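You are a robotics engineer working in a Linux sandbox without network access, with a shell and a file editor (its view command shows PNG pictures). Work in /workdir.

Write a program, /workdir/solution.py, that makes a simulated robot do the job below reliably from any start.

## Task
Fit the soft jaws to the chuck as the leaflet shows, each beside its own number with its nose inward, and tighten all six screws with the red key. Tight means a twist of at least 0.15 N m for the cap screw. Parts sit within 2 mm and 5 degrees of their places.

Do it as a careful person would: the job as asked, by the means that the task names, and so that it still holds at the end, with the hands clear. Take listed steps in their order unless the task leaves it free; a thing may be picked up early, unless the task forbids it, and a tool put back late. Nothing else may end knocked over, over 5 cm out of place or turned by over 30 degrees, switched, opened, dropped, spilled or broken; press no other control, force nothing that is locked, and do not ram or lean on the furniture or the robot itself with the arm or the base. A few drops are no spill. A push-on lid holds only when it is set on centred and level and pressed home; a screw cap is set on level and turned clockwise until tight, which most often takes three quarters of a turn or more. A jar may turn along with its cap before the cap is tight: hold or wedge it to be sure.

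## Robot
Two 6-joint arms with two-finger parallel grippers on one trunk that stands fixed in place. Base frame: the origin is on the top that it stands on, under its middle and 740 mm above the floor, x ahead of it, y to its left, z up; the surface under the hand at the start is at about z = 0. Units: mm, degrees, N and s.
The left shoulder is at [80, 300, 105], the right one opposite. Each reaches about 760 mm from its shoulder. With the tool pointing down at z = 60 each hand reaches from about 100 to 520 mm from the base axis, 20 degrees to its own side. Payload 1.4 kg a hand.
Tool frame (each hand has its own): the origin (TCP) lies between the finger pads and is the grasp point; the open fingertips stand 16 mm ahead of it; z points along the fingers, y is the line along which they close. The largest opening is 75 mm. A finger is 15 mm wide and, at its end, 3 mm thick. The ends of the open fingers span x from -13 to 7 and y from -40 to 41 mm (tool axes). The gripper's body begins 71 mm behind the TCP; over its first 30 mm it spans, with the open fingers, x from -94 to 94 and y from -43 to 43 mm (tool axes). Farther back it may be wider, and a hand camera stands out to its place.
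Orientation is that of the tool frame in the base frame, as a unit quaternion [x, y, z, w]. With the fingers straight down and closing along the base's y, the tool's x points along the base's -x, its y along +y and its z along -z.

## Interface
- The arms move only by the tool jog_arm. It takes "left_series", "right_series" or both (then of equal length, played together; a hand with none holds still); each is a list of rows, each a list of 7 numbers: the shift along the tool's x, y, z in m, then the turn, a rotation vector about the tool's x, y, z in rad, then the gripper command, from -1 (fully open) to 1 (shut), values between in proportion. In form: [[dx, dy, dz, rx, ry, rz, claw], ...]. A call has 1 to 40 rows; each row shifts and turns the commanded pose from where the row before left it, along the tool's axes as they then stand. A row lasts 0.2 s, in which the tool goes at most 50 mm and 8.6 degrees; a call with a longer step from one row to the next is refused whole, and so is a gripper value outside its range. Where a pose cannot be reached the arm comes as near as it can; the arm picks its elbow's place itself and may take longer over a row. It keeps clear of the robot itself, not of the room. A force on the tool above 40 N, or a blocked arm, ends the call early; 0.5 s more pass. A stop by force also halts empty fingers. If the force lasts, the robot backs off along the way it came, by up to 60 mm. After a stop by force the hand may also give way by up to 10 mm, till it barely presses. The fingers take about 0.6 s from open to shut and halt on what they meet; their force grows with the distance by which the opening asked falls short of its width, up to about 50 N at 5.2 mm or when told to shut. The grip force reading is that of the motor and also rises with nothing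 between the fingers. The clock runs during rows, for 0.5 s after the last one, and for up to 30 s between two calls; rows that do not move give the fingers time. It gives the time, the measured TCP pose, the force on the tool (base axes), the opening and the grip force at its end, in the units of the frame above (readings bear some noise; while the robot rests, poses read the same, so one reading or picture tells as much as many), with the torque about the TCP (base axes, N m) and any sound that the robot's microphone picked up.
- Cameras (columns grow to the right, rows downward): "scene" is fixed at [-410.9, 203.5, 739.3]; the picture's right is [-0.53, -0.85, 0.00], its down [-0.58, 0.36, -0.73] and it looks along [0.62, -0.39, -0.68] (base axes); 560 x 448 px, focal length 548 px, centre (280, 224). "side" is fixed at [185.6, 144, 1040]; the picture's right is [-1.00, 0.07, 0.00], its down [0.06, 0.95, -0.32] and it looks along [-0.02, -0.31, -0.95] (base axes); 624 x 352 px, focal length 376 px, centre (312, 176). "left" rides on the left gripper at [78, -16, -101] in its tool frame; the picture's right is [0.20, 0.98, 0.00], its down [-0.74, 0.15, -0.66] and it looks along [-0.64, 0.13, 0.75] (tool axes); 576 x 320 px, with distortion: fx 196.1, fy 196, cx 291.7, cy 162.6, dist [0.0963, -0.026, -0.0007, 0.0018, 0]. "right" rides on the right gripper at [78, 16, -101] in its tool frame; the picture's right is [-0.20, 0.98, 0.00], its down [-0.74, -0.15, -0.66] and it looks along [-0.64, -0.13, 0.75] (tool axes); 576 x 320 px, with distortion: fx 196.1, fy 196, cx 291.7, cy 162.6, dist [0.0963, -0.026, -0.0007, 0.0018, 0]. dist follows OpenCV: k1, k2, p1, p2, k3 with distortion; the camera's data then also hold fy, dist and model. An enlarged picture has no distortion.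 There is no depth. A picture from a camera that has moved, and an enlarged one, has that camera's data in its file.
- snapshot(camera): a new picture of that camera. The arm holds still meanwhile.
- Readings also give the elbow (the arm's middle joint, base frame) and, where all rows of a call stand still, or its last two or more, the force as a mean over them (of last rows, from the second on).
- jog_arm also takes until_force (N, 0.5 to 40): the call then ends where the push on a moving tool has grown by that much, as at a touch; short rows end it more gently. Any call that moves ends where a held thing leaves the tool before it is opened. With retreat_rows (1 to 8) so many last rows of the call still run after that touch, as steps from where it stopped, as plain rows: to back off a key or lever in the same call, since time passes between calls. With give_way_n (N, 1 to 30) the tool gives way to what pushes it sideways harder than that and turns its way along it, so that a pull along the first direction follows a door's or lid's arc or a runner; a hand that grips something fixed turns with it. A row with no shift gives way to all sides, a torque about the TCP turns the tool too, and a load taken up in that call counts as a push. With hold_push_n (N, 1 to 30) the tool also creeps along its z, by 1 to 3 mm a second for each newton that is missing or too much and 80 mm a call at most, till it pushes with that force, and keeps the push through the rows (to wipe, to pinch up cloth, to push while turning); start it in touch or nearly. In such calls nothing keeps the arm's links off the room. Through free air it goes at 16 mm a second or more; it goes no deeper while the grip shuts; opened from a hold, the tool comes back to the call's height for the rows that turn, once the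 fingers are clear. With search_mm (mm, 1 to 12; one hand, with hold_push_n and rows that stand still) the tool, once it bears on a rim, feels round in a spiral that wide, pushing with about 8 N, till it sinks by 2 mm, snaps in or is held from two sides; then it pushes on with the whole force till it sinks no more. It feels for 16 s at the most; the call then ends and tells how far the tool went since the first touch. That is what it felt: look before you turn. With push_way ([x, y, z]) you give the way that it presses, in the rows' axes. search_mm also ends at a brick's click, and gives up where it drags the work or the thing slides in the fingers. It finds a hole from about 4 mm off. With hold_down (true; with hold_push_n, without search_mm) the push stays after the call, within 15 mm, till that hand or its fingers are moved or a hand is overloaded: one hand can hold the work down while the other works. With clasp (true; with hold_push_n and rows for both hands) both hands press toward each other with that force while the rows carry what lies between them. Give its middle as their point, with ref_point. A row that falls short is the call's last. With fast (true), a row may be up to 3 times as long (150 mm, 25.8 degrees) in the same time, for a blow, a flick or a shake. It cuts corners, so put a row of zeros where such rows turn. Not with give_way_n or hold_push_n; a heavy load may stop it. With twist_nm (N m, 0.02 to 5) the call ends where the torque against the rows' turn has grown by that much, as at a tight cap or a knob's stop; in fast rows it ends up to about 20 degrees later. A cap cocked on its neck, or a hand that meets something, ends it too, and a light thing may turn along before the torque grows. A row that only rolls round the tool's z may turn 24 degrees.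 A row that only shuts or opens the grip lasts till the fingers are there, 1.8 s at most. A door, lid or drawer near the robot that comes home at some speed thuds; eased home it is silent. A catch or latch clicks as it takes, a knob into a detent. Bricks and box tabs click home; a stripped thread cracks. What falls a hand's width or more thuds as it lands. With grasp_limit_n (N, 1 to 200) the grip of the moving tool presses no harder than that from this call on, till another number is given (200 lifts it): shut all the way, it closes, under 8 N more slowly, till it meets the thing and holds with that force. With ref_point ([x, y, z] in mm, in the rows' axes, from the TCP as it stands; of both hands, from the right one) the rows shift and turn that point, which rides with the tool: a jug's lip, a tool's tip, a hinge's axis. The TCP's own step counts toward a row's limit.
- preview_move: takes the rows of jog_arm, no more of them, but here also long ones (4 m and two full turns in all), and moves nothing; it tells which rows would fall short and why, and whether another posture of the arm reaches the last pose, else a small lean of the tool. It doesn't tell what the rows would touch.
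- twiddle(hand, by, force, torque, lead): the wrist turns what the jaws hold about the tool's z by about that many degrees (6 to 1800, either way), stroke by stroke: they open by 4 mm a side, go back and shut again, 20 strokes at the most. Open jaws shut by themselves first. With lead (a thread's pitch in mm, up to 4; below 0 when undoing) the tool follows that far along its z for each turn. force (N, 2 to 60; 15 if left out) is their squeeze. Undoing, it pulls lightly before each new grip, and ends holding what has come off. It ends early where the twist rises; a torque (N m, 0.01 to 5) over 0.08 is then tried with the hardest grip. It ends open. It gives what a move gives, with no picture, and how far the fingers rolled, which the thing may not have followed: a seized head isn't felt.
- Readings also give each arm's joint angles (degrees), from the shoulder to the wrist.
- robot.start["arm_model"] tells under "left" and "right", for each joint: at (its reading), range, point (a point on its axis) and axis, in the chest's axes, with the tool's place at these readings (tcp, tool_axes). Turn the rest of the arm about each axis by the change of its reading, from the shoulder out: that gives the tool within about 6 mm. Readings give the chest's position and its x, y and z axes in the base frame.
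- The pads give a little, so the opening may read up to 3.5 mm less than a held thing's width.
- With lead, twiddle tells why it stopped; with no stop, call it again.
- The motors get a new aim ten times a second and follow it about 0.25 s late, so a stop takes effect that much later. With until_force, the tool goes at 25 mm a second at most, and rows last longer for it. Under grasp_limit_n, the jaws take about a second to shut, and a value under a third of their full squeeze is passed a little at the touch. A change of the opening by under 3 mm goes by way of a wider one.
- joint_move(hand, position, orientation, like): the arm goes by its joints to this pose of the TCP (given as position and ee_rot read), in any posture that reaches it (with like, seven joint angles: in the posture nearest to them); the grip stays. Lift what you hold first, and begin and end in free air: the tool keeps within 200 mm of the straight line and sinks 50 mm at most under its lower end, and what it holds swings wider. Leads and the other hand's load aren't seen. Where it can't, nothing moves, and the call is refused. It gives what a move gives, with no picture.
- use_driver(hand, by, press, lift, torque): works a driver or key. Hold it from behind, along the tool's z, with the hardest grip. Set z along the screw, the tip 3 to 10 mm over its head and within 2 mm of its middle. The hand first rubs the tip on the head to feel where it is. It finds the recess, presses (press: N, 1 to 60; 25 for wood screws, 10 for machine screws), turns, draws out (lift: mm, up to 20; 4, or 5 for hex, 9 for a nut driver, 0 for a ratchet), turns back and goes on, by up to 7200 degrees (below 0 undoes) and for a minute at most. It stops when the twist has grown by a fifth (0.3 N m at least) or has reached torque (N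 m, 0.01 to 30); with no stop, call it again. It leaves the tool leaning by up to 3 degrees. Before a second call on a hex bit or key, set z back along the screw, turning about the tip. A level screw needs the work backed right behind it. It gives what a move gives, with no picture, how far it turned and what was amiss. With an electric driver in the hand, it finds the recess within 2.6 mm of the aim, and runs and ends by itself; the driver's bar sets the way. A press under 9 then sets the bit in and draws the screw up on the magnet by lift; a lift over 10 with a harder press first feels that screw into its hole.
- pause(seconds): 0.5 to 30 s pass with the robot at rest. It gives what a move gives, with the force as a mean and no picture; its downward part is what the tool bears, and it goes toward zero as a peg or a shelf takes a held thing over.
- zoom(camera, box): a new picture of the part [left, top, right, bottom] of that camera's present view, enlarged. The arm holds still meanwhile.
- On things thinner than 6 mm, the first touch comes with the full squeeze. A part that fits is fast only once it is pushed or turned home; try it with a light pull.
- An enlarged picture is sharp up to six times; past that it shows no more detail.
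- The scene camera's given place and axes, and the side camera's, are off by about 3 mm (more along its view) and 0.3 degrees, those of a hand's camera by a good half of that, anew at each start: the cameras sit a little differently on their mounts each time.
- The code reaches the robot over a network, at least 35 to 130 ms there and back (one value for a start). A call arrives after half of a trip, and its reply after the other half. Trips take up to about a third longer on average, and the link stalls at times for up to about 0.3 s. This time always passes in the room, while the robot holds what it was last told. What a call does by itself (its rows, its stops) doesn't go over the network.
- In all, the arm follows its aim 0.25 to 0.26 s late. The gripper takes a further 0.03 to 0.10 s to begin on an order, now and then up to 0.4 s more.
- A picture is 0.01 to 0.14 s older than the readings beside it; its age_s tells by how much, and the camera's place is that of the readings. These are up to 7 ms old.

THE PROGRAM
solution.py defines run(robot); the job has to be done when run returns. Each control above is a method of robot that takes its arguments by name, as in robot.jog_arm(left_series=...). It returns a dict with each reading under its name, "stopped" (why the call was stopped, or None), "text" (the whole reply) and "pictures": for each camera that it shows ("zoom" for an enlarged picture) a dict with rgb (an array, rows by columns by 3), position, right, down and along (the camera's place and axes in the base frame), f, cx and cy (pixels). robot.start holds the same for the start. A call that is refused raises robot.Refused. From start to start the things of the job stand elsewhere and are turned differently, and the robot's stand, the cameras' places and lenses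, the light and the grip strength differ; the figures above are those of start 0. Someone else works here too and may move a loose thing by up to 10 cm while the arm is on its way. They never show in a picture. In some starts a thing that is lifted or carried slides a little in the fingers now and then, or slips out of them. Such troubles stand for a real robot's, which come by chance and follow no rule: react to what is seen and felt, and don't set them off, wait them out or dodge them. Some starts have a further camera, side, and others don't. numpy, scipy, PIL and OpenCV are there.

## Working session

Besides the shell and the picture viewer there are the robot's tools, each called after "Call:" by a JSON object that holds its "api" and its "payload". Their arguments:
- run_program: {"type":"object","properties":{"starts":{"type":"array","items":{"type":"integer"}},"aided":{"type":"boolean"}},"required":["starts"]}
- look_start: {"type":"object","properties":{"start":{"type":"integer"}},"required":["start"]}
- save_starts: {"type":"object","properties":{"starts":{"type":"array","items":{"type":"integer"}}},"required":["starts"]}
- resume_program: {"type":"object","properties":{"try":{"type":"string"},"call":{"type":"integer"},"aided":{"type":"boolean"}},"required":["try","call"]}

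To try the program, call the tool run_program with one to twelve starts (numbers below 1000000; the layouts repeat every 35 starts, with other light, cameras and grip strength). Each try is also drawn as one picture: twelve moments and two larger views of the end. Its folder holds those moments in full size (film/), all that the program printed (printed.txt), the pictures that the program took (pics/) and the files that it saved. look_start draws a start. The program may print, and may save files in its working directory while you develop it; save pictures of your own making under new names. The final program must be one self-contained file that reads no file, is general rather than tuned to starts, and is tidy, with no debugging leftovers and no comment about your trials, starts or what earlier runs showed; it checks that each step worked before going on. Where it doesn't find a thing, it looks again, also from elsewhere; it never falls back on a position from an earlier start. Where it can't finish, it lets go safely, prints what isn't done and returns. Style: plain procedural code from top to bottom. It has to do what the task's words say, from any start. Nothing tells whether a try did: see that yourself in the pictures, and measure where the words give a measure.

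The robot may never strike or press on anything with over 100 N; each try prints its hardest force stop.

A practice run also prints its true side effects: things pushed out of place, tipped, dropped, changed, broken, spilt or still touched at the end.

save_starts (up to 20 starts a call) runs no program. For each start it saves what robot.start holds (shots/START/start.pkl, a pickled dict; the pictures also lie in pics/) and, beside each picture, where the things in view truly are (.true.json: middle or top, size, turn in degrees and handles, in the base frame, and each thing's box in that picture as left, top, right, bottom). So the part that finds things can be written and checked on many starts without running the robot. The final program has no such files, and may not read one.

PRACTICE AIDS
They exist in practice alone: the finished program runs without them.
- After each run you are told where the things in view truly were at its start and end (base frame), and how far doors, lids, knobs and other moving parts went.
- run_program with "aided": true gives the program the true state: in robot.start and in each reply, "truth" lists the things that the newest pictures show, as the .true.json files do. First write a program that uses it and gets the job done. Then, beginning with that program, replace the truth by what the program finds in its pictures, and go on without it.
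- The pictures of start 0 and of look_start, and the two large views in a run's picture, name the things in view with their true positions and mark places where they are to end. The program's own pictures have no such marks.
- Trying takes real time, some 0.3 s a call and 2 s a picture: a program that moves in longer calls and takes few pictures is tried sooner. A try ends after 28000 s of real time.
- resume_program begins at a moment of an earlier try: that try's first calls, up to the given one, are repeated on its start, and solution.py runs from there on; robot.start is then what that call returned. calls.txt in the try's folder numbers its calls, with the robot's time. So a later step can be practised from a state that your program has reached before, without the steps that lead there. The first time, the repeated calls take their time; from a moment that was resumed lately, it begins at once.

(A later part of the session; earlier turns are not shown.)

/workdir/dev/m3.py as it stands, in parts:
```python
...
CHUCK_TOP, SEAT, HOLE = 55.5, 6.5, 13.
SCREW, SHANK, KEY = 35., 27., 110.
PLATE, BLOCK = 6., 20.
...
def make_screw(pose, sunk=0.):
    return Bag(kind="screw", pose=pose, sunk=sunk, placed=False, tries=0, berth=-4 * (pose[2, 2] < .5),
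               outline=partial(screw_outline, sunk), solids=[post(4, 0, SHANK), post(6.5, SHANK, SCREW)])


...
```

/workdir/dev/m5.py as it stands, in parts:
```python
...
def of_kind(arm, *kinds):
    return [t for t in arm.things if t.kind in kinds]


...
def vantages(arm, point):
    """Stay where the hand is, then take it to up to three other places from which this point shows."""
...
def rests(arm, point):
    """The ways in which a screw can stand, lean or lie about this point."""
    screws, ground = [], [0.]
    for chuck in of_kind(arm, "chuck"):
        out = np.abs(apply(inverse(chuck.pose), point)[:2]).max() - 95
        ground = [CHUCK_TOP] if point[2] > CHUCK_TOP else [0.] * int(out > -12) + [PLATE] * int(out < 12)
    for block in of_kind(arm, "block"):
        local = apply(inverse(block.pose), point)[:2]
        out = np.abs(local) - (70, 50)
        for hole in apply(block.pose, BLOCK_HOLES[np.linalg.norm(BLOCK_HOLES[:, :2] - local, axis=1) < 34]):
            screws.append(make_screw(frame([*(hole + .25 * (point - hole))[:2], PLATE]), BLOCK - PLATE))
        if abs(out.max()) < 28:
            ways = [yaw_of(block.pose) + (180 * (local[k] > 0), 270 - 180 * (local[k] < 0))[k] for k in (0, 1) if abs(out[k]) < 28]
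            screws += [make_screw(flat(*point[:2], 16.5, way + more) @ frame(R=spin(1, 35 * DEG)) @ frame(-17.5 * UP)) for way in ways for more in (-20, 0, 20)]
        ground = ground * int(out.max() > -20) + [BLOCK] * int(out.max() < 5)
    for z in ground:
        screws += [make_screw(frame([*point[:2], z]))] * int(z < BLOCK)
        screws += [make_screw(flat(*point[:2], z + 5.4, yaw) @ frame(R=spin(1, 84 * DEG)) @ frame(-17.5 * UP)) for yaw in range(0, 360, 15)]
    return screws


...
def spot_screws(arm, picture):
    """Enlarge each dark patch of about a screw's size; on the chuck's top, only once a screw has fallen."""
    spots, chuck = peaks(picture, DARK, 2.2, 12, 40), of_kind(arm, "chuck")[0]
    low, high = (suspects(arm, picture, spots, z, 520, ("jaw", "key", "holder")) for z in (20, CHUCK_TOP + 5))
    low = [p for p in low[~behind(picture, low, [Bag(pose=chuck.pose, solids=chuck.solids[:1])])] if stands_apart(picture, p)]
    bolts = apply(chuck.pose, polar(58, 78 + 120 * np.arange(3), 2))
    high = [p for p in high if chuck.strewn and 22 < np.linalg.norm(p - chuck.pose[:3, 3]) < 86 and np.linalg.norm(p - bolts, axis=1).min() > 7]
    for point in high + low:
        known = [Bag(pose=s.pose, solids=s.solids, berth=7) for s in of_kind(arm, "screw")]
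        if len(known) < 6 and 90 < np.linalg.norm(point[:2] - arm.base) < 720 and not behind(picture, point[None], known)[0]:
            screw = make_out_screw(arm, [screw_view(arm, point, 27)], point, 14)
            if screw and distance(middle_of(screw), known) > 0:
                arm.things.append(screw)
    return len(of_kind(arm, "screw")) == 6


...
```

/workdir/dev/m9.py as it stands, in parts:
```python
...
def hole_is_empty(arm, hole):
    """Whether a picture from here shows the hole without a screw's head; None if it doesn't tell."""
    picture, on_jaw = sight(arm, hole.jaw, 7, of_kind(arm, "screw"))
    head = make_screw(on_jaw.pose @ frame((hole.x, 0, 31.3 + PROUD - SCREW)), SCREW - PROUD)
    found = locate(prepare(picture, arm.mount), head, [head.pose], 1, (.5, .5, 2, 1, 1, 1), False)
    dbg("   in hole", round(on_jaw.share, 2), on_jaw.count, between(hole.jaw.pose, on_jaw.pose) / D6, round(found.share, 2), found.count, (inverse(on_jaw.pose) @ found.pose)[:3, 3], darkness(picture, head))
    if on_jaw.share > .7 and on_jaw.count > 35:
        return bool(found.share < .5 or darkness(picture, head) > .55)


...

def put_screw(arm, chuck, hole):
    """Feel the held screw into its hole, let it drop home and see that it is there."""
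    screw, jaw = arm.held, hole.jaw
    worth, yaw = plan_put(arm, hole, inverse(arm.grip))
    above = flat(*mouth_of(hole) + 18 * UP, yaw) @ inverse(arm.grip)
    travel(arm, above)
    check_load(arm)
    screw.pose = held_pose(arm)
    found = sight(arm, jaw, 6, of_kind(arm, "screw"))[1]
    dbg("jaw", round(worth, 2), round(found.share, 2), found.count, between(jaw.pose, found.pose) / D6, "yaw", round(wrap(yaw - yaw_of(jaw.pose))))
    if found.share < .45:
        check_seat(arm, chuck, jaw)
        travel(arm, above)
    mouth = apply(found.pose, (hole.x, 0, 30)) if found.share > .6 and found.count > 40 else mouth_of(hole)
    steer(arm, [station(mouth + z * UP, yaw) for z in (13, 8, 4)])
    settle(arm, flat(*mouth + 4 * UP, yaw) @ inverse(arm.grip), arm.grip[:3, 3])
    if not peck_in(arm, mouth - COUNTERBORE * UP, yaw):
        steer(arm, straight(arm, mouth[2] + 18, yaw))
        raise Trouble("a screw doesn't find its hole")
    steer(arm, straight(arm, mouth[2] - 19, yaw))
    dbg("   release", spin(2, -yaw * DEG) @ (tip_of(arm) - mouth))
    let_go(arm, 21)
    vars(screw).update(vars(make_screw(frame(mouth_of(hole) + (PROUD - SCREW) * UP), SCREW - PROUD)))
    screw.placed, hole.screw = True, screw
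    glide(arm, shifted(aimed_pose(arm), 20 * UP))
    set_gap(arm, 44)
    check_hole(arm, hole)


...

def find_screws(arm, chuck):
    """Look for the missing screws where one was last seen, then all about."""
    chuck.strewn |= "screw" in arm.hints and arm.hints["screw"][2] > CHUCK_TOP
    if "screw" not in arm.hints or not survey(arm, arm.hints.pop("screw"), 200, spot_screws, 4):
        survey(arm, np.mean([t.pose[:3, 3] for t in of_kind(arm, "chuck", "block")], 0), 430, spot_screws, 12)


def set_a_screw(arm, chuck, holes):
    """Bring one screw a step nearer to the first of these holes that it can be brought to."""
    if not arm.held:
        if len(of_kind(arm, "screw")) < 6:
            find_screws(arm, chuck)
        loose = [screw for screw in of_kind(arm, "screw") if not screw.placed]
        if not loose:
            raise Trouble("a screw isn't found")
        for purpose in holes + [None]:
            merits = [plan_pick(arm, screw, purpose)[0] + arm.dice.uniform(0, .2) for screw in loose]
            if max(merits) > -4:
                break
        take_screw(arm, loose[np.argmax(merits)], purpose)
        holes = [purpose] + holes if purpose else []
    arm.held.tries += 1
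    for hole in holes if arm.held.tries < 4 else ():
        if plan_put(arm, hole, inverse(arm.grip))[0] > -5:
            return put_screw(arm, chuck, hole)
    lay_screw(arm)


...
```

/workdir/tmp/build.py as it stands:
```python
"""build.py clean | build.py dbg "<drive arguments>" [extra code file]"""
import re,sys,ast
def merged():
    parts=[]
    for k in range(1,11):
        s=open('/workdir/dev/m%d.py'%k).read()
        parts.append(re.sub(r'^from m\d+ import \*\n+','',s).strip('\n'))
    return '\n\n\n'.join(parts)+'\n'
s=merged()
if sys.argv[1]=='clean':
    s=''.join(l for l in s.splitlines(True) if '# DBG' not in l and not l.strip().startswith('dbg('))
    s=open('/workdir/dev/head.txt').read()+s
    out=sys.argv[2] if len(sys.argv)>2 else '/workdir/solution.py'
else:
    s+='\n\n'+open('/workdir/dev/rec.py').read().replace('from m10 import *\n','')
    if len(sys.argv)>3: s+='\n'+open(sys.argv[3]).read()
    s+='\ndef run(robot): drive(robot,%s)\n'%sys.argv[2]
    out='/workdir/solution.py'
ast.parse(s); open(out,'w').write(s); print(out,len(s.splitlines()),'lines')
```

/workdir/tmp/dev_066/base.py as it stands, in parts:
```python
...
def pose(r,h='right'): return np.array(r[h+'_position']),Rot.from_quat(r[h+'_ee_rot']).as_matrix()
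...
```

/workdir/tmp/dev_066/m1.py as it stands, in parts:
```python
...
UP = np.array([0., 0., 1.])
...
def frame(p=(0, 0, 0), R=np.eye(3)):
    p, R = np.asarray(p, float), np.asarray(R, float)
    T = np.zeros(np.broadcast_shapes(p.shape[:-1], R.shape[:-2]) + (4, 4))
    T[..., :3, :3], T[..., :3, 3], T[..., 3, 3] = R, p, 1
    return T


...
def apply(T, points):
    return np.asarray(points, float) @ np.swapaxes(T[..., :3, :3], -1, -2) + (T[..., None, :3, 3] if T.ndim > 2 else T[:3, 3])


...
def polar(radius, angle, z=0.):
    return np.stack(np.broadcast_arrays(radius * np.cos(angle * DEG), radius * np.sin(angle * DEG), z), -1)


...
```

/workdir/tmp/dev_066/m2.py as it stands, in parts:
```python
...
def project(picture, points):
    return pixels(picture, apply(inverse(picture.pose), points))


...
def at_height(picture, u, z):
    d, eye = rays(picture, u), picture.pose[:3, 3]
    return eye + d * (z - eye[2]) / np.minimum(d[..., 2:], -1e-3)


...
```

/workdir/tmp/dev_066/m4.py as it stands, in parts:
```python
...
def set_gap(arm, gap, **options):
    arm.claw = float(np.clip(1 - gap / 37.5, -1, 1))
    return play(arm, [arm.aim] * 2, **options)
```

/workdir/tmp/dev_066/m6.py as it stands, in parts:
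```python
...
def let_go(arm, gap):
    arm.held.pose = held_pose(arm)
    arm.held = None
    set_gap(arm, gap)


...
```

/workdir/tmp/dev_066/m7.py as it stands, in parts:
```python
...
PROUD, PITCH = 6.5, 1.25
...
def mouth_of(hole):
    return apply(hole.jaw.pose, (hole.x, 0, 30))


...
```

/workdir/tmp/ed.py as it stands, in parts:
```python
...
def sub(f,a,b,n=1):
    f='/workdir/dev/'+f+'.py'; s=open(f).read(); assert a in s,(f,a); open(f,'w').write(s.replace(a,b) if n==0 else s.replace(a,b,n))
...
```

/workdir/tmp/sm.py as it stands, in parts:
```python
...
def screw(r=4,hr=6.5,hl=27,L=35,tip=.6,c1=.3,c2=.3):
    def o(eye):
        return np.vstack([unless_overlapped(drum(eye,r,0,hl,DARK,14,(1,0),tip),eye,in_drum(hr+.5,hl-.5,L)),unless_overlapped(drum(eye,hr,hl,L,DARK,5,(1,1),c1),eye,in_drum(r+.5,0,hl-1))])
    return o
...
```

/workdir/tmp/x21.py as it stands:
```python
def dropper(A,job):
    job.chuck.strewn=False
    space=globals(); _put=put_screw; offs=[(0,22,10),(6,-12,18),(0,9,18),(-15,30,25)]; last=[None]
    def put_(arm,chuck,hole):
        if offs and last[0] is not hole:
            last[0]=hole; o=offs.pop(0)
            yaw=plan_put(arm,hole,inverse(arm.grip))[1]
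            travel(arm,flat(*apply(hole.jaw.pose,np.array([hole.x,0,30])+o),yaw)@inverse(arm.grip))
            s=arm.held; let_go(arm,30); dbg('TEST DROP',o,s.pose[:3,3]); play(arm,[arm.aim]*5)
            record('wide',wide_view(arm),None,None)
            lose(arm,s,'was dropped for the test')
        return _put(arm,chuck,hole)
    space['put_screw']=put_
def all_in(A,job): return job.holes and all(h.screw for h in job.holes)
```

```bash
cd /workdir/runs/067_start111; sed -n '596,612p;1378,1393p' dbg.txt | cut -c1-200; sed -n '42,70p' dbg.txt | cut -c1-160; cat /workdir/tmp/lg.py
```

```text
screw? [ 203.22 -243.39   20.  ] score 0.68 share 0.63 n 43 dark 0.14 tilt 87 sunk 0 [ 216.56 -253.39    3.74] 
screw? [ 203.22 -243.39   20.  ] score 0.77 share 0.73 n 47 dark 0.13 tilt 84 sunk 0 [ 216.67 -253.01    4.43] any
screw? [ 203.22 -243.39   20.  ] score 0.74 share 0.65 n 44 dark 0.14 tilt 87 sunk 0 [ 216.48 -253.02    4.46] any
screw? [ 182.66 -172.4    20.  ] score 0.51 share 0.35 n 16 dark 1.02 tilt 0 sunk 0 [ 182.01 -176.14   23.81] 
screw? [ 182.66 -172.4    20.  ] score 0.49 share 0.50 n 22 dark 1.03 tilt 0 sunk 0 [ 182.83 -167.34   17.63] any
screw? [ 182.66 -172.4    20.  ] score 0.48 share 0.32 n 20 dark 1.04 tilt 83 sunk 0 [ 187.56 -164.55    5.56] any
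screw? [ 182.66 -172.4    20.  ] score 0.46 share 0.42 n 26 dark 1.04 tilt 85 sunk 0 [ 187.38 -162.35   11.27] any
pick -0.81 [ 372.73 -151.94   59.2 ] [48.38 36.51 81.96 68.71 46.37 -3.49] angle 70 30.0
   views [0 0 0 0 1 1 0 3 3] 3
screw? [ 380.55 -136.36   60.75] score 0.55 share 0.46 n 26 dark 1.10 tilt 82 sunk 0 [ 370.07 -143.99   61.22] any
screw? [ 380.55 -136.36   60.75] score 0.49 share 0.38 n 22 dark 1.12 tilt 82 sunk 0 [ 369.   -144.99   61.2 ] any
screw? [ 380.55 -136.36   60.75] score 0.63 share 0.27 n 17 dark 0.66 tilt 87 sunk 0 [ 362.74 -139.18   59.6 ] 
screw? [ 380.55 -136.36   60.75] score 0.53 share 0.22 n 13 dark 0.56 tilt 84 sunk 0 [ 373.37 -131.85   60.77] 
screw? [ 380.55 -136.36   60.75] score 0.66 share 0.37 n 22 dark 2.45 tilt 80 sunk 0 [ 370.92 -124.34   61.89] any
screw? [ 380.55 -136.36   60.75] score 0.65 share 0.28 n 18 dark 2.49 tilt 82 sunk 0 [ 363.55 -137.03   61.66] any
TROUBLE the screw isn't where it was seen
== step 12 call 668 at 996 s cpu 213 sim 824
lookout right [ 438.96 -328.07  195.  ] 38 spot_screws 1.1 of 4.3
screw? [ 474.69 -385.81   20.  ] score 0.43 share 0.33 n 12 dark 1.01 tilt 0 sunk 14 [ 473.29 -383.11   23.64] any
screw? [ 474.69 -385.81   20.  ] score 0.43 share 0.28 n 19 dark 1.06 tilt 85 sunk 0 [ 480.1  -399.73   25.06] any
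screw? [ 474.69 -385.81   20.  ] score 0.43 share 0.45 n 29 dark 1.19 tilt 84 sunk 0 [ 480.3  -399.2    25.35] any
screw? [ 509.56 -349.74   20.  ] score 0.43 share 0.33 n 12 dark 1.00 tilt 0 sunk 14 [ 507.34 -348.3    23.49] any
screw? [ 766.63 -180.39   20.  ] score 0.49 share 0.54 n 30 dark 0.38 tilt 84 sunk 0 [ 792.59 -179.68    5.39] any
screw? [ 766.63 -180.39   20.  ] score 0.46 share 0.55 n 33 dark 0.40 tilt 81 sunk 0 [ 790.65 -179.67    6.25] any
pick 1.27 [ 370.34 -148.12   59.24] [26.58 27.79 80.29 64.77 -0.41 -7.02] angle 90 30.0
   views [3 1 3 1 3 2 0 1 1] 3
screw? [ 385.22 -139.1    61.08] score 0.54 share 0.27 n 16 dark 2.33 tilt 84 sunk 0 [ 372.85 -134.79   60.58] any
screw? [ 385.22 -139.1    61.08] score 0.54 share 0.47 n 29 dark 1.54 tilt 85 sunk 0 [ 373.44 -133.43   60.46] any
screw? [ 385.22 -139.1    61.08] score 0.50 share 0.32 n 19 dark 1.21 tilt 83 sunk 0 [ 373.72 -145.17   61.21] 
screw? [ 385.22 -139.1    61.08] score 0.57 share 0.37 n 22 dark 1.95 tilt 86 sunk 0 [ 373.63 -120.19   60.59] any
screw? [ 385.22 -139.1    61.08] score 0.55 share 0.38 n 23 dark 1.93 tilt 89 sunk 0 [ 375.13 -124.06   59.27] any
TROUBLE the screw isn't where it was seen
== step 15 call 1181 at 1966 s cpu 508 sim 1374
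lookout right [ 271.54 -186.63  195.  ] 35 spot_screws 23.3 of 26.6
screw? [ 241.73 -194.52   60.5 ] score 0.65 share 0.29 n 19 dark 1.37 tilt 84 sunk 0 [ 244.32 -189.91   61.02] any
screw? [ 241.73 -194.52   60.5 ] score 0.63 share 0.35 n 21 dark 1.10 tilt 81 sunk 0 [ 242.68 -184.4    61.34] any
screw? [ 439.51 -140.88   20.  ] score 0.42 share 0.35 n 22 dark 1.15 tilt 85 sunk 0 [ 452.06 -153.59    5.18] any
screw? [301.72 -55.97  20.  ] score 0.46 share 0.60 n 9 dark 0.07 tilt 85 sunk 0 [294.59 -58.26  11.18] any
screw? [301.72 -55.97  20.  ] score 0.44 share 0.71 n 10 dark 0.07 tilt 85 sunk 0 [293.84 -56.68  11.06] any
screw? [ 303.82 -295.53   20.  ] score 0.43 share 0.37 n 22 dark 1.03 tilt 83 sunk 0 [ 321.33 -296.51    5.5 ] any
screw? [ 303.82 -295.53   20.  ] score 0.43 share 0.36 n 21 dark 1.02 tilt 84 sunk 0 [ 318.66 -293.47   11.14] any
lookout right [ 333.24 -153.57  195.  ] 37 spot_screws 7.5 of 9.3
screw? [ 302.9  -199.09   60.5 ] score 0.60 share 0.37 n 22 dark 1.90 tilt 84 sunk 0 [ 315.52 -197.65   61.06] any
screw? [ 302.9  -199.09   60.5 ] score 0.57 share 0.41 n 24 dark 1.71 tilt 80 sunk 0 [ 317.76 -199.79   62.05] any
screw? [ 315.18 -152.23   60.5 ] score 0.52 share 0.32 n 22 dark 2.27 tilt 83 sunk 0 [ 320.79 -163.3    61.53] any
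screw? [ 315.18 -152.23   60.5 ] score 0.52 share 0.31 n 19 dark 1.25 tilt 83 sunk 0 [ 315.51 -154.15   61.12] any
screw? [ 326.39 -114.16   60.5 ] score 0.60 share 0.30 n 18 dark 0.94 tilt 88 sunk 0 [ 332.61 -125.11   59.51] any
screw? [ 326.39 -114.16   60.5 ] score 0.57 share 0.20 n 13 dark 1.05 tilt 84 sunk 0 [ 321.82 -125.81   60.68] any
screw? [ 320.05 -121.33   60.5 ] score 0.58 share 0.30 n 18 dark 0.95 tilt 86 sunk 0 [ 333.1  -124.08   60.43] any
screw? [ 320.05 -121.33   60.5 ] score 0.56 share 0.35 n 17 dark 1.09 tilt 82 sunk 0 [ 321.86 -120.98   61.37] any
screw? [ 411.83 -309.95   20.  ] score 0.53 share 0.26 n 15 dark 0.96 tilt 85 sunk 0 [ 402.55 -289.56   25.15] any
screw? [ 411.83 -309.95   20.  ] score 0.49 share 0.42 n 19 dark 0.23 tilt 84 sunk 0 [ 397.56 -304.1    25.15] any
screw? [ 426.97 -151.19   20.  ] score 0.58 share 0.27 n 18 dark 1.03 tilt 84 sunk 0 [ 437.13 -160.44    5.22] 
screw? [ 426.97 -151.19   20.  ] score 0.57 share 0.31 n 21 dark 0.97 tilt 81 sunk 0 [ 431.93 -160.29   12.52] 
screw? [ 426.97 -151.19   20.  ] score 0.53 share 0.36 n 23 dark 0.98 tilt 83 sunk 0 [ 435.31 -163.15   11.85] any
screw? [ 426.97 -151.19   20.  ] score 0.51 share 0.31 n 21 dark 1.04 tilt 83 sunk 0 [ 439.34 -160.34    5.79] any
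screw? [ 425.21 -174.64   20.  ] score 0.59 share 0.31 n 21 dark 1.01 tilt 80 sunk 0 [ 431.54 -160.35   12.71] 
screw? [ 425.21 -174.64   20.  ] score 0.56 share 0.30 n 19 dark 1.32 tilt 83 sunk 0 [ 432.3  -162.94   12.04] 
screw? [ 425.21 -174.64   20.  ] score 0.53 share 0.32 n 22 dark 0.98 tilt 83 sunk 0 [ 434.27 -160.27   11.97] any
screw? [ 425.21 -174.64   20.  ] score 0.53 share 0.32 n 20 dark 1.16 tilt 83 sunk 0 [ 432.73 -163.2    11.88] any
lookout right [ 299.88 -307.59  195.  ] -40 spot_screws 3.8 of 4.3
screw? [ 362.88 -180.5    60.5 ] score 0.61 share 0.29 n 18 dark 0.80 tilt 83 sunk 0 [ 353.41 -174.35   61.06] 
from fake import *
import sys
from rec import Un
def logs(run):
    out=[]
    with open('/workdir/runs/'+run+'/log.pkl','rb') as f:
        while True:
            try: out.append(Un(f).load())
            except EOFError: return out
def unpack(e):
    p=Bag(**vars(e['pic'])); p.rgb=np.ascontiguousarray(cv2.imdecode(p.rgb,1)[...,::-1]); p.hidden=cv2.imdecode(p.hidden,0); p.blurs={}; return p
def show(sel,cols=3):
    mont([draw(unpack(e),[(e['pose'],e['outline'])] if e['outline'] is not None else [],text='%d %s %.2f'%(e['call'],e['tag'],e.get('share',0)),gamma=.75) for e in sel],'/workdir/tmp/a.jpg',cols,min(576,1750//cols))
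if __name__=='__main__':
    # usage: lg.py RUN "cond on c (call), t (tag), s (share)" cols
    sel=[e for e in logs(sys.argv[1]) if eval(sys.argv[2],dict(c=e['call'],t=e['tag'],s=e.get('share',0)))]
    print(len(sel)); show(sel[:20],int(sys.argv[3]) if len(sys.argv)>3 else 3)
```

```bash
cd /workdir/dev; sed -n '/^def suspects/,/^def /p;/^def vantages/,/^def /p;/^def survey/,/^def /p;/^def behind/,/^def /p' m5.py; sed -n '/^def lose/,/^def /p;/^def check_load/,/^def /p' m*.py; grep -n "def at_height" -A6 m*.py; cd ../runs/067_start111; grep -n "in hole" dbg.txt | cut -c1-200; grep -h "in hole" ../066_*/dbg.txt | awk '{print $NF}' | sort -n | awk '{printf "%.2f ",$1}'
```

```text
def vantages(arm, point):
    """Stay where the hand is, then take it to up to three other places from which this point shows."""
    yield
    poses, q = viewpoints(arm, point, (25, 0, 55), range(-90, 91, 15), (0, 10, 20, 30, 40), (-12, 0, 12), 10)
    for T in spread_out(arm, poses, q, 3) if len(q) else ():
        travel(arm, T)
        yield


def sight(arm, thing, reach, hide=()):
def behind(picture, points, things):
    """Which of these points are hidden by the things."""
    eye = picture.pose[:3, 3]
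    return distance(points[:, None] + np.linspace(0, 1, 80)[:, None] * (eye - points[:, None]), things).min(1) < 0


def suspects(arm, picture, spots, height, far, screens):
def suspects(arm, picture, spots, height, far, screens):
    """The points at this height which these pixels show, unless too far off or behind things of those kinds."""
    points = at_height(picture, spots, height)
    points = points[np.linalg.norm(points - picture.pose[:3, 3], axis=1) < far]
    return points[~behind(picture, points, of_kind(arm, "mast", "leaflet", *screens))]


def box_about(point, half, low=0, high=0):
def survey(arm, middle, reach, spotter, stops):
    """Look over the table about a point, always from where most that is new shows, till the spotter has all it seeks."""
    off = np.c_[tuple(grid(*[np.arange(-reach, reach, 30)] * 2, (18,)))] + [*arm.dice.uniform(0, 30, 2), 0]
    points, away = off + [*middle[:2], 0], np.linalg.norm(off, axis=1) / reach
    hidden = (distance(points, arm.things) < 0) | (apply(inverse(of_kind(arm, "leaflet")[0].pose), points)[:, 1] > 60)
    chance = np.maximum(1 - away ** 2, 0) ** 2 * ~hidden
    heading, radius, roll = grid(range(-105, 121, 15) if arm.hand == "right" else range(-130, -39, 15), (170, 240, 310, 380), range(-90, 91, 45))
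    poses = lookout(arm, heading + arm.dice.uniform(-5, 5), radius, roll)
    spare, free = rate(arm, poses, floor=arm.floor)
    poses = poses[(spare > 1) & (free > 15)]
    X = apply(inverse(poses @ arm.mount), points)
    blank = prepare(Bag(rgb=np.zeros(arm.size[::-1]), pose=arm.mount, gap=arm.gap, **arm.lens), arm.mount)
    shown, q = in_sight(blank, X) & (np.linalg.norm(X, axis=2) < 460), joints_for(arm, poses)
    for _ in range(min(stops, len(poses))):
        k = np.argmax(shown @ chance / (1 + span(q, arm.q) / 400))
        travel(arm, poses[k])
        picture = wide_view(arm)
        dbg("lookout", arm.hand, poses[k][:3, 3], round(q[k, 5] / DEG), spotter.__name__, "%.1f of %.1f" % (shown[k] @ chance, chance.sum()))
        if spotter(arm, picture):
            return True
        chance[shown[k]] *= np.where(behind(picture, points[shown[k]], arm.things), .6, .12)
        shown[k] = False
    return False
def lose(arm, thing, why):
    """Forget a thing that isn't where it was, but remember where to begin looking for it."""
    arm.things[:] = [t for t in arm.things if t is not thing]
    arm.hints[thing.kind] = thing.pose[:3, 3]
    raise Trouble("the %s %s" % (thing.kind, why))


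def play(arm, aims, **options):
def check_load(arm):
    """Look at the jaw or screw in the hand; if it isn't where it was, it has slid between the fingers."""
    if arm.held.kind == "jaw":
        return check_grip(arm, 5, (3, 3, 3, 3, 5, 3)) or check_grip(arm, 22, (10, 3, 10, 3, 20, 3))
    return check_grip(arm, 4, (.7, .5, .7, 1, 1.5, 1)) or check_grip(arm, 10, (4, .5, 4, 1, 15, 1))


def close_on(arm, thing, pose, widths):
m2.py:56:def at_height(picture, u, z):
m2.py-57-    d, eye = rays(picture, u), picture.pose[:3, 3]
m2.py-58-    return eye + d * (z - eye[2]) / np.minimum(d[..., 2:], -1e-3)
m2.py-59-
m2.py-60-
m2.py-61-def sample(image, u):
m2.py-62-    grid_u = u.reshape(u.shape[0], -1, 2).astype("f4")
31:   in hole 0.95 71 [ 0.77  0.3  -0.22 -0.35 -0.37 -0.3 ] 0.8 16 [-12.57   0.28   2.52] 0.016120493
284:   in hole 0.92 69 [ 0.82  0.1  -0.52  0.38 -0.78  0.28] 0.85 17 [-12.84  -0.2    1.84] 0.019609204
0.00 0.00 0.00 0.00 0.01 0.01 0.01 0.01 0.01 0.01 0.01 0.01 0.01 0.01 0.01 0.01 0.01 0.01 0.01 0.01 0.01 0.01 0.01 0.01 0.01 0.01 0.01 0.01 0.01 0.01 0.01 0.01 0.01 0.01 0.01 0.01 0.01 0.02 0.02 0.02 0.02 0.02 0.02 0.02 0.02 0.02 0.02 0.02 0.02 0.02 0.03 0.03 0.03 0.03 0.03 0.03 0.03 0.03 0.05 0.08 0.08 0.09 0.09 0.32 0.33 0.36 
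```

```bash
cd /workdir/tmp; cat > z1.py <<'EOF'
from ed import *
sub('m5','''[make_screw(frame([*point[:2], z]))] * int(z < BLOCK)''','''[make_screw(frame([*point[:2], z]))] * int(z != BLOCK)''')
sub('m5','''for z in (20, CHUCK_TOP + 5))''','''for z in (20, CHUCK_TOP + 18))''')
sub('m5','''    bolts = apply(chuck.pose, polar(58, 78 + 120 * np.arange(3), 2))
    high = [p for p in high if chuck.strewn and 22 < np.linalg.norm(p - chuck.pose[:3, 3]) < 86 and np.linalg.norm(p - bolts, axis=1).min() > 7]
''','''    bores = apply(chuck.pose, polar(np.r_[0, 58, 58, 58], 78 + 120 * np.arange(4)))
    high = [p for p in high if chuck.strewn and np.linalg.norm(p - bores[0]) < 90
            and (np.linalg.norm(at_height(picture, project(picture, p), CHUCK_TOP) - bores, axis=1) > (22, 8, 8, 8)).all()]
''')
sub('m9','''    head = make_screw(on_jaw.pose @ frame((hole.x, 0, 31.3 + PROUD - SCREW)), SCREW - PROUD)''','''    head = make_screw(on_jaw.pose @ frame((hole.x, 0, 31.3 + PROUD - SCREW)), SCREW - PROUD)''')
sub('m9','''def put_screw(arm, chuck, hole):''','''def note_home(screw, hole):
    vars(screw).update(vars(make_screw(frame(mouth_of(hole) + (PROUD - SCREW) * UP), SCREW - PROUD)))
    screw.placed, hole.screw = True, screw
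    return screw


def put_screw(arm, chuck, hole):''')
sub('m9','''    let_go(arm, 21)
    vars(screw).update(vars(make_screw(frame(mouth_of(hole) + (PROUD - SCREW) * UP), SCREW - PROUD)))
    screw.placed, hole.screw = True, screw
''','''    let_go(arm, 21)
    note_home(screw, hole)
''')
sub('m9','''def find_screws(arm, chuck):''','''def fell_in(arm, holes):
    """Whether a screw that was lost right over one of these holes has dropped into it."""
    for hole in holes if "screw" in arm.hints else ():
        if np.linalg.norm((arm.hints["screw"] - mouth_of(hole))[:2]) < 25:
            set_gap(arm, 44)
            verdicts = [hole_is_empty(arm, hole) for _ in vantages(arm, mouth_of(hole))]
            if verdicts.count(False) > 1 + verdicts.count(True):
                arm.things.append(note_home(Bag(), hole))
                return True
    return False


def find_screws(arm, chuck):''')
sub('m9','''        if len(of_kind(arm, "screw")) < 6:
            find_screws(arm, chuck)
''','''        if len(of_kind(arm, "screw")) < 6:
            if fell_in(arm, holes):
                return
            find_screws(arm, chuck)
''')
EOF
python z1.py; cd ../dev; grep -n "def make_screw" -A8 m3.py; grep -n "def polar" -A4 m*.py; grep -n "def project" -A4 m*.py; grep -n "def rays" -A8 m2.py; grep -n "^def play" -A32 m1.py; grep -n "^Bag\|class Bag\|as Bag" m*.py
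```

```text
74:def make_screw(pose, sunk=0.):
75-    return Bag(kind="screw", pose=pose, sunk=sunk, placed=False, tries=0, berth=-4 * (pose[2, 2] < .5),
76-               outline=partial(screw_outline, sunk), solids=[post(4, 0, SHANK), post(6.5, SHANK, SCREW)])
77-
78-
79-def hex_shaft(eye, low, high):
80-    """The two silhouette lines of the key's shaft."""
81-    angles = 30 + 60 * np.arange(6)
82-    side = np.sign((polar(1, angles + 30) * (eye - polar(3, angles + 30))).sum(1))
m1.py:83:def polar(radius, angle, z=0.):
m1.py-84-    return np.stack(np.broadcast_arrays(radius * np.cos(angle * DEG), radius * np.sin(angle * DEG), z), -1)
m1.py-85-
m1.py-86-
m1.py-87-def facing(yaw, tilt, lean=0.):
m2.py:46:def project(picture, points):
m2.py-47-    return pixels(picture, apply(inverse(picture.pose), points))
m2.py-48-
m2.py-49-
m2.py-50-def rays(picture, u):
50:def rays(picture, u):
51-    u = np.asarray(u, float)
52-    d = np.concatenate([(u - [picture.cx - .5, picture.cy - .5]) / picture.f, np.ones(u.shape[:-1] + (1,))], -1)
53-    return unit(d @ picture.pose[:3, :3].T)
54-
55-
56-def at_height(picture, u, z):
57-    d, eye = rays(picture, u), picture.pose[:3, 3]
58-    return eye + d * (z - eye[2]) / np.minimum(d[..., 2:], -1e-3)
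216:def play(arm, aims, **options):
217-    """Send joint aims as rows of jog_arm. Returns why it stopped, or None."""
218-    path = [arm.aim]
219-    for q in aims:
220-        n = 1
221-        while True:
222-            part = path[-1] + (q - path[-1]) * np.arange(n + 1)[:, None] / n
223-            T = forward(arm, part)
224-            D = inverse(T[:-1]) @ T[1:]
225-            if np.linalg.norm(D[:, :3, 3], axis=1).max() < 45 and np.linalg.norm(turn_of(D[:, :3, :3]), axis=1).max() < 8.3 * DEG:
226-                break
227-            n += 1
228-        path += list(part[1:])
229-    path = np.array(path)
230-    T = forward(arm, path)
231-    D = inverse(T[:-1]) @ T[1:]
232-    rows = np.c_[D[:, :3, 3] / 1000, turn_of(D[:, :3, :3]), np.full(len(D), arm.claw)].tolist()
233-    for k in range(0, len(rows), 40):
234-        reading = arm.robot.jog_arm(**{arm.hand + "_series": rows[k:k + 40]}, **options)
235-        take_reading(arm, reading)
236-        stop, dropped = reading["stopped"], arm.held and arm.gap < arm.held.width - 3.5
237-        if "out of reach" in reading["text"]: dbg("SHORT", [l for l in reading["text"].split("\n") if "out of reach" in l])  # DBG
238-        if "out of reach" in reading["text"]:
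239-            stop = "out of reach"
240-        if stop or dropped:
241-            dbg("STOP", stop, arm.gap, arm.q / DEG)
242-            arm.aim, arm.way = arm.q.copy(), np.zeros(6)
243-        if dropped:
244-            thing, arm.held = arm.held, None
245-            thing.pose, arm.claw = true_pose(arm) @ arm.grip, -.2
246-            play(arm, [arm.aim] * 2)
247-            lose(arm, thing, "slipped from the fingers")
248-        if stop:
m1.py:5:from types import SimpleNamespace as Bag
```

```bash
cd /workdir/tmp; sed -i 's/offs=\[.*\]; last/offs=[(0,22,10),(0,0,6)]; last/' x21.py; python build.py dbg "resume='066_start111/s6',prep=dropper,until=all_in,most_bad=3,steps=5" x21.py
```

```text
/workdir/solution.py 2432 lines
```

Call:
{"api": "resume_program", "payload": {"try": "066_start111", "call": 214}}

```text
start 111: the program ran to its end; ended at 530 s after 198 calls; force stops 0; side effects: none; picture: runs/068_start111/film.png
truly, at the start (base frame, mm): soft jaw middle [250.0, 51.0, 15.0], turned -139.0 degrees; soft jaw middle [125.0, 11.0, 15.0], turned 70.0 degrees; soft jaw middle [297.0, 6.0, 15.0], turned 25.0 degrees; cap screw middle [417.0, -325.0, 24.0], turned 45.0 degrees; cap screw middle [449.0, -357.0, 24.0], turned 45.0 degrees; cap screw middle [365.0, -411.0, 18.0], turned -127.0 degrees; cap screw middle [448.0, -118.0, 18.0], turned 123.0 degrees; cap screw middle [555.0, -243.0, 18.0], turned 139.0 degrees; cap screw middle [587.0, -219.0, 18.0], turned 70.0 degrees; g clamp middle [198.0, 453.0, 13.0], turned -60.0 degrees; t-handle hex key middle [615.0, -403.0, 65.0], turned -45.0 degrees; chuck leaflet middle [466.0, 88.0, 133.0], turned -37.0 degrees
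truly, at the end (base frame, mm): soft jaw middle [347.0, -147.0, 77.0], turned 45.0 degrees; soft jaw middle [270.0, -168.0, 77.0], turned 165.0 degrees; soft jaw middle [326.0, -225.0, 77.0], turned -75.0 degrees; cap screw middle [379.0, -150.0, 74.0], turned 84.0 degrees; cap screw middle [332.0, -246.0, 81.0], turned 50.0 degrees; cap screw middle [363.0, -132.0, 81.0], turned -60.0 degrees; cap screw middle [344.0, -151.0, 81.0], turned 141.0 degrees; cap screw middle [326.0, -221.0, 81.0], turned 87.0 degrees; cap screw middle [587.0, -219.0, 18.0], turned 70.0 degrees; g clamp middle [198.0, 453.0, 13.0], turned -60.0 degrees; chuck leaflet middle [466.0, 88.0, 133.0], turned -37.0 degrees; duct tape middle [-120.0, 785.0, 24.0], turned -45.0 degrees; t-handle hex key middle [615.0, -403.0, 65.0], turned -45.0 degrees
Trying again: the screw was dropped for the test
Trying again: the screw was dropped for the test
Not done: 0 jaws aren't fitted, 2 screws aren't in and 6 aren't tight.
```

```bash
cd /workdir/runs/068_start111; grep -n "TEST DROP\|TROUBLE\|== step\|^pick\|in hole\|lookout\| 73.5 *\]" dbg.txt | cut -c1-170 | head -70
```

```text
1:pick 1.96 [ 411.36 -320.61    5.97] [-3.19 19.23 98.1  51.54  0.12 -5.54] angle 10 30.0
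7:TEST DROP (0, 22, 10) [ 372.62 -146.29   97.63]
8:TROUBLE the screw was dropped for the test
9:== step 7 call 232 at 17 s cpu 1 sim 323
10:   in hole 0.96 87 [ 0.36 -1.18  0.03 -0.47 -0.92  0.16] 0.0 0 [-12.38  -0.52   2.29] 0.98242897
11:   in hole 0.96 71 [ 0.45 -0.82 -0.95 -0.35 -0.66 -0.01] 0.25 5 [-13.4   -0.03   3.06] 1.1918303
12:   in hole 0.93 90 [ 0.76 -0.19 -0.37 -0.28 -0.59 -0.31] 0.25 5 [-13.36   0.36   3.4 ] 1.1079787
13:   in hole 0.81 76 [ 0.15 -0.62 -0.27 -0.39 -0.39 -0.2 ] 0.35 7 [-13.69   0.68   3.83] 1.556945
14:lookout right [328.24 -30.84 195.  ] 38 spot_screws 26.1 of 30.2
15:screw? [ 387.91 -154.58   73.5 ] score 0.56 share 0.26 n 15 dark 1.11 tilt 85 sunk 0 [ 385.86 -153.99   60.63] 
16:screw? [ 387.91 -154.58   73.5 ] score 0.69 share 0.59 n 33 dark 1.32 tilt 0 sunk 0 [ 372.48 -146.12   73.92] any
17:screw? [ 387.91 -154.58   73.5 ] score 0.77 share 0.53 n 32 dark 1.59 tilt 85 sunk 0 [ 387.77 -153.61   60.49] any
18:screw? [ 387.91 -154.58   73.5 ] score 0.72 share 0.33 n 19 dark 1.21 tilt 82 sunk 0 [ 383.03 -158.07   61.22] any
19:screw? [ 312.15 -141.54   73.5 ] score 0.52 share 0.47 n 30 dark 0.27 tilt 83 sunk 0 [ 323.11 -140.52   60.95] any
20:screw? [ 312.15 -141.54   73.5 ] score 0.48 share 0.34 n 21 dark 1.00 tilt 84 sunk 0 [ 318.06 -146.13   60.59] any
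21:screw? [ 297.64 -195.19   73.5 ] score 0.58 share 0.33 n 10 dark 1.29 tilt 84 sunk 0 [ 300.98 -200.39   60.87] any
22:screw? [ 297.64 -195.19   73.5 ] score 0.57 share 0.33 n 10 dark 1.29 tilt 84 sunk 0 [ 300.94 -200.33   60.94] any
23:screw? [ 281.98 -149.33   73.5 ] score 0.47 share 0.45 n 22 dark 0.41 tilt 83 sunk 0 [ 277.35 -151.21   61.36] any
24:screw? [ 281.98 -149.33   73.5 ] score 0.47 share 0.33 n 20 dark 0.39 tilt 83 sunk 0 [ 286.81 -154.73   61.24] any
25:screw? [ 264.16 -143.82   73.5 ] score 0.50 share 0.44 n 16 dark 0.57 tilt 84 sunk 0 [ 268.54 -149.21   60.79] 
26:screw? [ 264.16 -143.82   73.5 ] score 0.62 share 0.65 n 26 dark 0.56 tilt 84 sunk 0 [ 271.77 -150.02   60.87] any
27:screw? [ 264.16 -143.82   73.5 ] score 0.48 share 0.33 n 13 dark 1.10 tilt 83 sunk 0 [ 266.09 -135.25   61.2 ] any
28:screw? [ 268.27 -144.97   73.5 ] score 0.51 share 0.50 n 18 dark 0.56 tilt 84 sunk 0 [ 269.22 -149.46   60.71] 
29:screw? [ 268.27 -144.97   73.5 ] score 0.65 share 0.73 n 30 dark 0.56 tilt 83 sunk 0 [ 271.73 -149.8    61.31] any
30:screw? [ 268.27 -144.97   73.5 ] score 0.60 share 0.29 n 14 dark 1.05 tilt 84 sunk 0 [ 270.86 -137.67   61.  ] any
31:screw? [ 274.97 -146.63   73.5 ] score 0.63 share 0.68 n 27 dark 0.54 tilt 85 sunk 0 [ 271.63 -150.11   60.62] any
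32:screw? [ 274.97 -146.63   73.5 ] score 0.60 share 0.36 n 20 dark 0.98 tilt 85 sunk 0 [ 272.7  -137.94   60.77] any
33:screw? [ 317.6  -134.52   73.5 ] score 0.51 share 0.28 n 19 dark 0.38 tilt 83 sunk 0 [ 319.85 -148.13   60.85] 
34:screw? [ 317.6  -134.52   73.5 ] score 0.44 share 0.28 n 15 dark 1.11 tilt 1 sunk 0 [ 328.81 -140.91   72.29] any
35:screw? [ 317.6  -134.52   73.5 ] score 0.64 share 0.49 n 33 dark 0.24 tilt 84 sunk 0 [ 326.35 -136.19   60.56] any
36:screw? [ 317.6  -134.52   73.5 ] score 0.63 share 0.36 n 21 dark 0.99 tilt 81 sunk 0 [ 322.55 -127.45   61.8 ] any
37:screw? [ 323.89 -128.27   73.5 ] score 0.60 share 0.38 n 20 dark 1.06 tilt 1 sunk 0 [ 318.29 -116.46   72.7 ] any
38:screw? [ 323.89 -128.27   73.5 ] score 0.63 share 0.42 n 26 dark 0.98 tilt 83 sunk 0 [ 327.24 -129.79   60.89] any
39:screw? [ 323.89 -128.27   73.5 ] score 0.63 share 0.43 n 29 dark 0.32 tilt 86 sunk 0 [ 326.81 -137.04   59.93] any
40:screw? [ 315.94 -180.71   73.5 ] score 0.50 share 0.36 n 20 dark 0.99 tilt 0 sunk 0 [ 324.06 -183.85   73.46] any
41:screw? [ 315.94 -180.71   73.5 ] score 0.47 share 0.41 n 28 dark 1.33 tilt 86 sunk 0 [ 313.35 -177.35   60.11] any
42:screw? [ 315.94 -180.71   73.5 ] score 0.44 share 0.37 n 22 dark 1.28 tilt 85 sunk 0 [ 321.81 -180.24   60.8 ] any
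43:screw? [ 337.95 -114.29   73.5 ] score 0.64 share 0.38 n 22 dark 1.17 tilt 87 sunk 0 [ 340.29 -128.54   60.22] any
44:screw? [ 337.95 -114.29   73.5 ] score 0.63 share 0.34 n 21 dark 1.17 tilt 85 sunk 0 [ 332.23 -114.02   60.51] any
45:screw? [ 257.2  -142.98   73.5 ] score 0.49 share 0.35 n 9 dark 1.37 tilt 84 sunk 0 [ 260.9  -147.08   60.78] any
46:screw? [ 257.2  -142.98   73.5 ] score 0.49 share 0.57 n 16 dark 0.65 tilt 84 sunk 0 [ 261.54 -147.43   60.84] any
47:screw? [ 312.94 -114.87   73.5 ] score 0.63 share 0.33 n 17 dark 1.13 tilt 1 sunk 0 [ 319.62 -114.51   72.83] any
48:screw? [ 312.94 -114.87   73.5 ] score 0.64 share 0.33 n 20 dark 1.04 tilt 83 sunk 0 [ 321.42 -127.68   61.3 ] any
49:screw? [ 312.94 -114.87   73.5 ] score 0.61 share 0.38 n 23 dark 1.05 tilt 86 sunk 0 [ 322.57 -127.83   60.18] any
50:lookout right [214.54 -31.27 195.  ] 37 spot_screws 8.9 of 9.7
51:screw? [ 291.2  -195.02   73.5 ] score 0.46 share 0.36 n 20 dark 1.01 tilt 0 sunk 0 [ 280.46 -182.09   72.97] any
52:screw? [ 291.2  -195.02   73.5 ] score 0.64 share 0.36 n 20 dark 1.17 tilt 84 sunk 0 [ 283.14 -183.77   60.66] any
53:screw? [ 291.2  -195.02   73.5 ] score 0.63 share 0.50 n 29 dark 1.19 tilt 81 sunk 0 [ 284.77 -182.28   61.52] any
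54:screw? [ 305.02 -141.76   73.5 ] score 0.67 share 0.33 n 20 dark 0.35 tilt 84 sunk 0 [ 315.38 -149.36   61.06] 
55:screw? [ 305.02 -141.76   73.5 ] score 0.53 share 0.23 n 14 dark 0.33 tilt 83 sunk 0 [ 309.26 -152.74   60.88] 
56:screw? [ 305.02 -141.76   73.5 ] score 0.64 share 0.32 n 19 dark 0.36 tilt 85 sunk 0 [ 315.55 -149.43   60.82] any
57:screw? [ 305.02 -141.76   73.5 ] score 0.55 share 0.37 n 23 dark 0.32 tilt 85 sunk 0 [ 323.31 -141.68   60.71] any
58:screw? [ 314.86 -130.59   73.5 ] score 0.51 share 0.30 n 17 dark 0.74 tilt 0 sunk 0 [ 334.01 -124.44   73.13] 
59:screw? [ 314.86 -130.59   73.5 ] score 0.57 share 0.33 n 20 dark 0.34 tilt 87 sunk 0 [ 319.16 -146.7    60.07] 
60:screw? [ 314.86 -130.59   73.5 ] score 0.57 share 0.22 n 13 dark 0.64 tilt 84 sunk 0 [ 326.31 -132.9    60.81] 
61:screw? [ 314.86 -130.59   73.5 ] score 0.54 share 0.30 n 17 dark 0.75 tilt 0 sunk 0 [ 334.08 -124.44   73.06] any
62:screw? [ 314.86 -130.59   73.5 ] score 0.59 share 0.33 n 20 dark 1.12 tilt 84 sunk 0 [ 320.22 -125.86   60.99] any
63:screw? [ 314.86 -130.59   73.5 ] score 0.59 share 0.32 n 19 dark 1.06 tilt 84 sunk 0 [ 323.16 -125.88   60.62] any
64:screw? [ 336.12 -109.46   73.5 ] score 0.56 share 0.28 n 17 dark 0.23 tilt 85 sunk 0 [ 339.64 -120.74   60.34] 
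65:screw? [ 336.12 -109.46   73.5 ] score 0.54 share 0.22 n 13 dark 0.87 tilt 84 sunk 0 [ 341.9  -122.96   60.89] 
66:screw? [ 336.12 -109.46   73.5 ] score 0.66 share 0.52 n 31 dark 0.22 tilt 84 sunk 0 [ 341.62 -118.24   60.66] any
67:screw? [ 336.12 -109.46   73.5 ] score 0.62 share 0.32 n 18 dark 1.06 tilt 83 sunk 0 [ 336.7  -114.84   60.9 ] any
68:screw? [ 314.04 -188.36   73.5 ] score 0.52 share 0.29 n 17 dark 1.17 tilt 0 sunk 0 [ 327.65 -197.31   73.09] any
69:screw? [ 314.04 -188.36   73.5 ] score 0.60 share 0.37 n 22 dark 1.01 tilt 87 sunk 0 [ 305.42 -182.51   60.05] any
70:screw? [ 314.04 -188.36   73.5 ] score 0.59 share 0.48 n 25 dark 1.76 tilt 82 sunk 0 [ 306.68 -174.44   61.14] any
71:screw? [ 324.72 -121.54   73.5 ] score 0.51 share 0.25 n 14 dark 0.76 tilt 0 sunk 0 [ 334.   -124.49   73.23] 
72:screw? [ 324.72 -121.54   73.5 ] score 0.58 share 0.22 n 13 dark 0.47 tilt 81 sunk 0 [ 326.31 -132.4    61.76] 
73:screw? [ 324.72 -121.54   73.5 ] score 0.58 share 0.29 n 18 dark 0.25 tilt 87 sunk 0 [ 326.6  -134.28   59.9 ] 
74:screw? [ 324.72 -121.54   73.5 ] score 0.56 share 0.34 n 19 dark 1.05 tilt 1 sunk 0 [ 316.31 -116.8    73.23] any
75:screw? [ 324.72 -121.54   73.5 ] score 0.68 share 0.27 n 15 dark 1.05 tilt 83 sunk 0 [ 336.53 -114.83   61.17] any
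```

```bash
cd /workdir/runs/068_start111; grep -n "TEST DROP\|TROUBLE\|== step\|^pick\|in hole\|lookout" dbg.txt | cut -c1-150 | tail -32; echo; grep -n "tilt [0-3] " dbg.txt | awk '{ if ($0 ~ /\[ *3[78][0-9]\.[0-9]+ +-1[45][0-9]/) print }' | cut -c1-140; cd /workdir/tmp; python lg.py 068_start111 "t=='screw' and 355<e['pose'][0,3]<395 and -160<e['pose'][1,3]<-135 and e['pose'][2,2]>.9 and 50<e['pose'][2,3]<60" 4
```

```text
1:pick 1.96 [ 411.36 -320.61    5.97] [-3.19 19.23 98.1  51.54  0.12 -5.54] angle 10 30.0
7:TEST DROP (0, 22, 10) [ 372.62 -146.29   97.63]
8:TROUBLE the screw was dropped for the test
9:== step 7 call 232 at 17 s cpu 1 sim 323
10:   in hole 0.96 87 [ 0.36 -1.18  0.03 -0.47 -0.92  0.16] 0.0 0 [-12.38  -0.52   2.29] 0.98242897
11:   in hole 0.96 71 [ 0.45 -0.82 -0.95 -0.35 -0.66 -0.01] 0.25 5 [-13.4   -0.03   3.06] 1.1918303
12:   in hole 0.93 90 [ 0.76 -0.19 -0.37 -0.28 -0.59 -0.31] 0.25 5 [-13.36   0.36   3.4 ] 1.1079787
13:   in hole 0.81 76 [ 0.15 -0.62 -0.27 -0.39 -0.39 -0.2 ] 0.35 7 [-13.69   0.68   3.83] 1.556945
14:lookout right [328.24 -30.84 195.  ] 38 spot_screws 26.1 of 30.2
50:lookout right [214.54 -31.27 195.  ] 37 spot_screws 8.9 of 9.7
111:lookout right [278.83 -80.42 195.  ] 37 spot_screws 3.6 of 3.9
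154:lookout right [ 229.41 -130.    195.  ] -2 spot_screws 1.8 of 1.9
193:lookout right [ 257.43 -163.53  195.  ] 35 spot_screws 82.3 of 176.7
206:lookout right [ 368.98 -274.85  195.  ] -2 spot_screws 56.6 of 111.1
210:pick 1.96 [ 359.6  -406.01    0.51] [-20.24  13.09 107.35  49.55   3.44  14.65] angle 10 30.0
221:   in hole 0.95 76 [ 0.69 -0.14 -0.45 -0.37 -0.47 -0.24] 0.75 15 [-12.55   0.27   2.49] 0.011203012
222:== step 8 call 354 at 154 s cpu 41 sim 438
223:pick 1.8 [ 443.29 -352.11    5.8 ] [-7.37 26.87 87.31 54.83 -0.45 -9.69] angle 10 30.0
229:TEST DROP (0, 0, 6) [ 328.11 -242.03   96.75]
230:TROUBLE the screw was dropped for the test
231:== step 9 call 373 at 169 s cpu 42 sim 467
232:   in hole 0.93 119 [ 0.6   0.24 -0.48  0.08 -0.28  0.76] 0.85 17 [-12.88   0.38   2.1 ] 0.014603224
233:   in hole 0.94 120 [-1.04  0.03 -0.79  0.02 -0.35  0.39] 0.8 16 [-12.98   0.44   2.28] 0.0359961
234:   in hole 0.85 121 [-1.44  0.73 -1.03  0.48 -0.23  0.16] 1.0 20 [-13.29   0.34   1.88] 0.10574735
235:   in hole 0.9 80 [-1.05  0.77 -0.8   0.26  0.63  0.3 ] 1.0 20 [-12.55   0.01   1.54] 0.040770765
236:== step 10 call 381 at 176 s cpu 42 sim 481
237:pick 1.71 [ 547.71 -237.3    -0.57] [ 7.78 40.48 68.26 49.16  3.58  4.81] angle 20 30.0
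248:   in hole 0.88 56 [-0.72 -0.06 -0.98  0.07  0.63 -0.05] 0.7 14 [13.18 -0.5   2.35] 0.01833446
249:== step 11 call 412 at 206 s cpu 43 sim 530

16:screw? [ 387.91 -154.58   73.5 ] score 0.69 share 0.59 n 33 dark 1.32 tilt 0 sunk 0 [ 372.48 -146.12   73.92] any
116:screw? [ 388.44 -152.01   73.5 ] score 0.73 share 0.62 n 35 dark 1.10 tilt 1 sunk 0 [ 372.73 -147.05   73.23] any
155:screw? [ 388.38 -144.11   73.5 ] score 0.62 share 0.50 n 29 dark 0.15 tilt 0 sunk 0 [ 372.57 -146.07   72.85] 
158:screw? [ 388.38 -144.11   73.5 ] score 0.71 share 0.48 n 28 dark 0.15 tilt 0 sunk 0 [ 372.4  -146.08   72.96] any
194:screw? [ 388.28 -147.97   73.5 ] score 0.65 share 0.45 n 25 dark 0.74 tilt 0 sunk 0 [ 372.8  -147.38   73.14] 
197:screw? [ 388.28 -147.97   73.5 ] score 0.64 share 0.48 n 27 dark 0.75 tilt 0 sunk 0 [ 373.05 -147.28   72.96] any
209:screw? [ 383.23 -135.06   73.5 ] score 0.79 share 0.96 n 46 dark 0.20 tilt 0 sunk 0 [ 372.07 -149.32   73.59] Traceback (most recent call last):
  File "/workdir/tmp/lg.py", line 16, in <module>
    sel=[e for e in logs(sys.argv[1]) if eval(sys.argv[2],dict(c=e['call'],t=e['tag'],s=e.get('share',0)))]
                                         ~~~~^^^^^^^^^^^^^^^^^^^^^^^^^^^^^^^^^^^^^^^^^^^^^^^^^^^^^^^^^^^^^
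  File "<string>", line 1, in <module>
NameError: name 'e' is not defined
```

```bash
cd /workdir/tmp; python build.py dbg "resume='068_start111/s11',until=all_in,most_bad=2,steps=4" x21.py
```

```text
/workdir/solution.py 2432 lines
```

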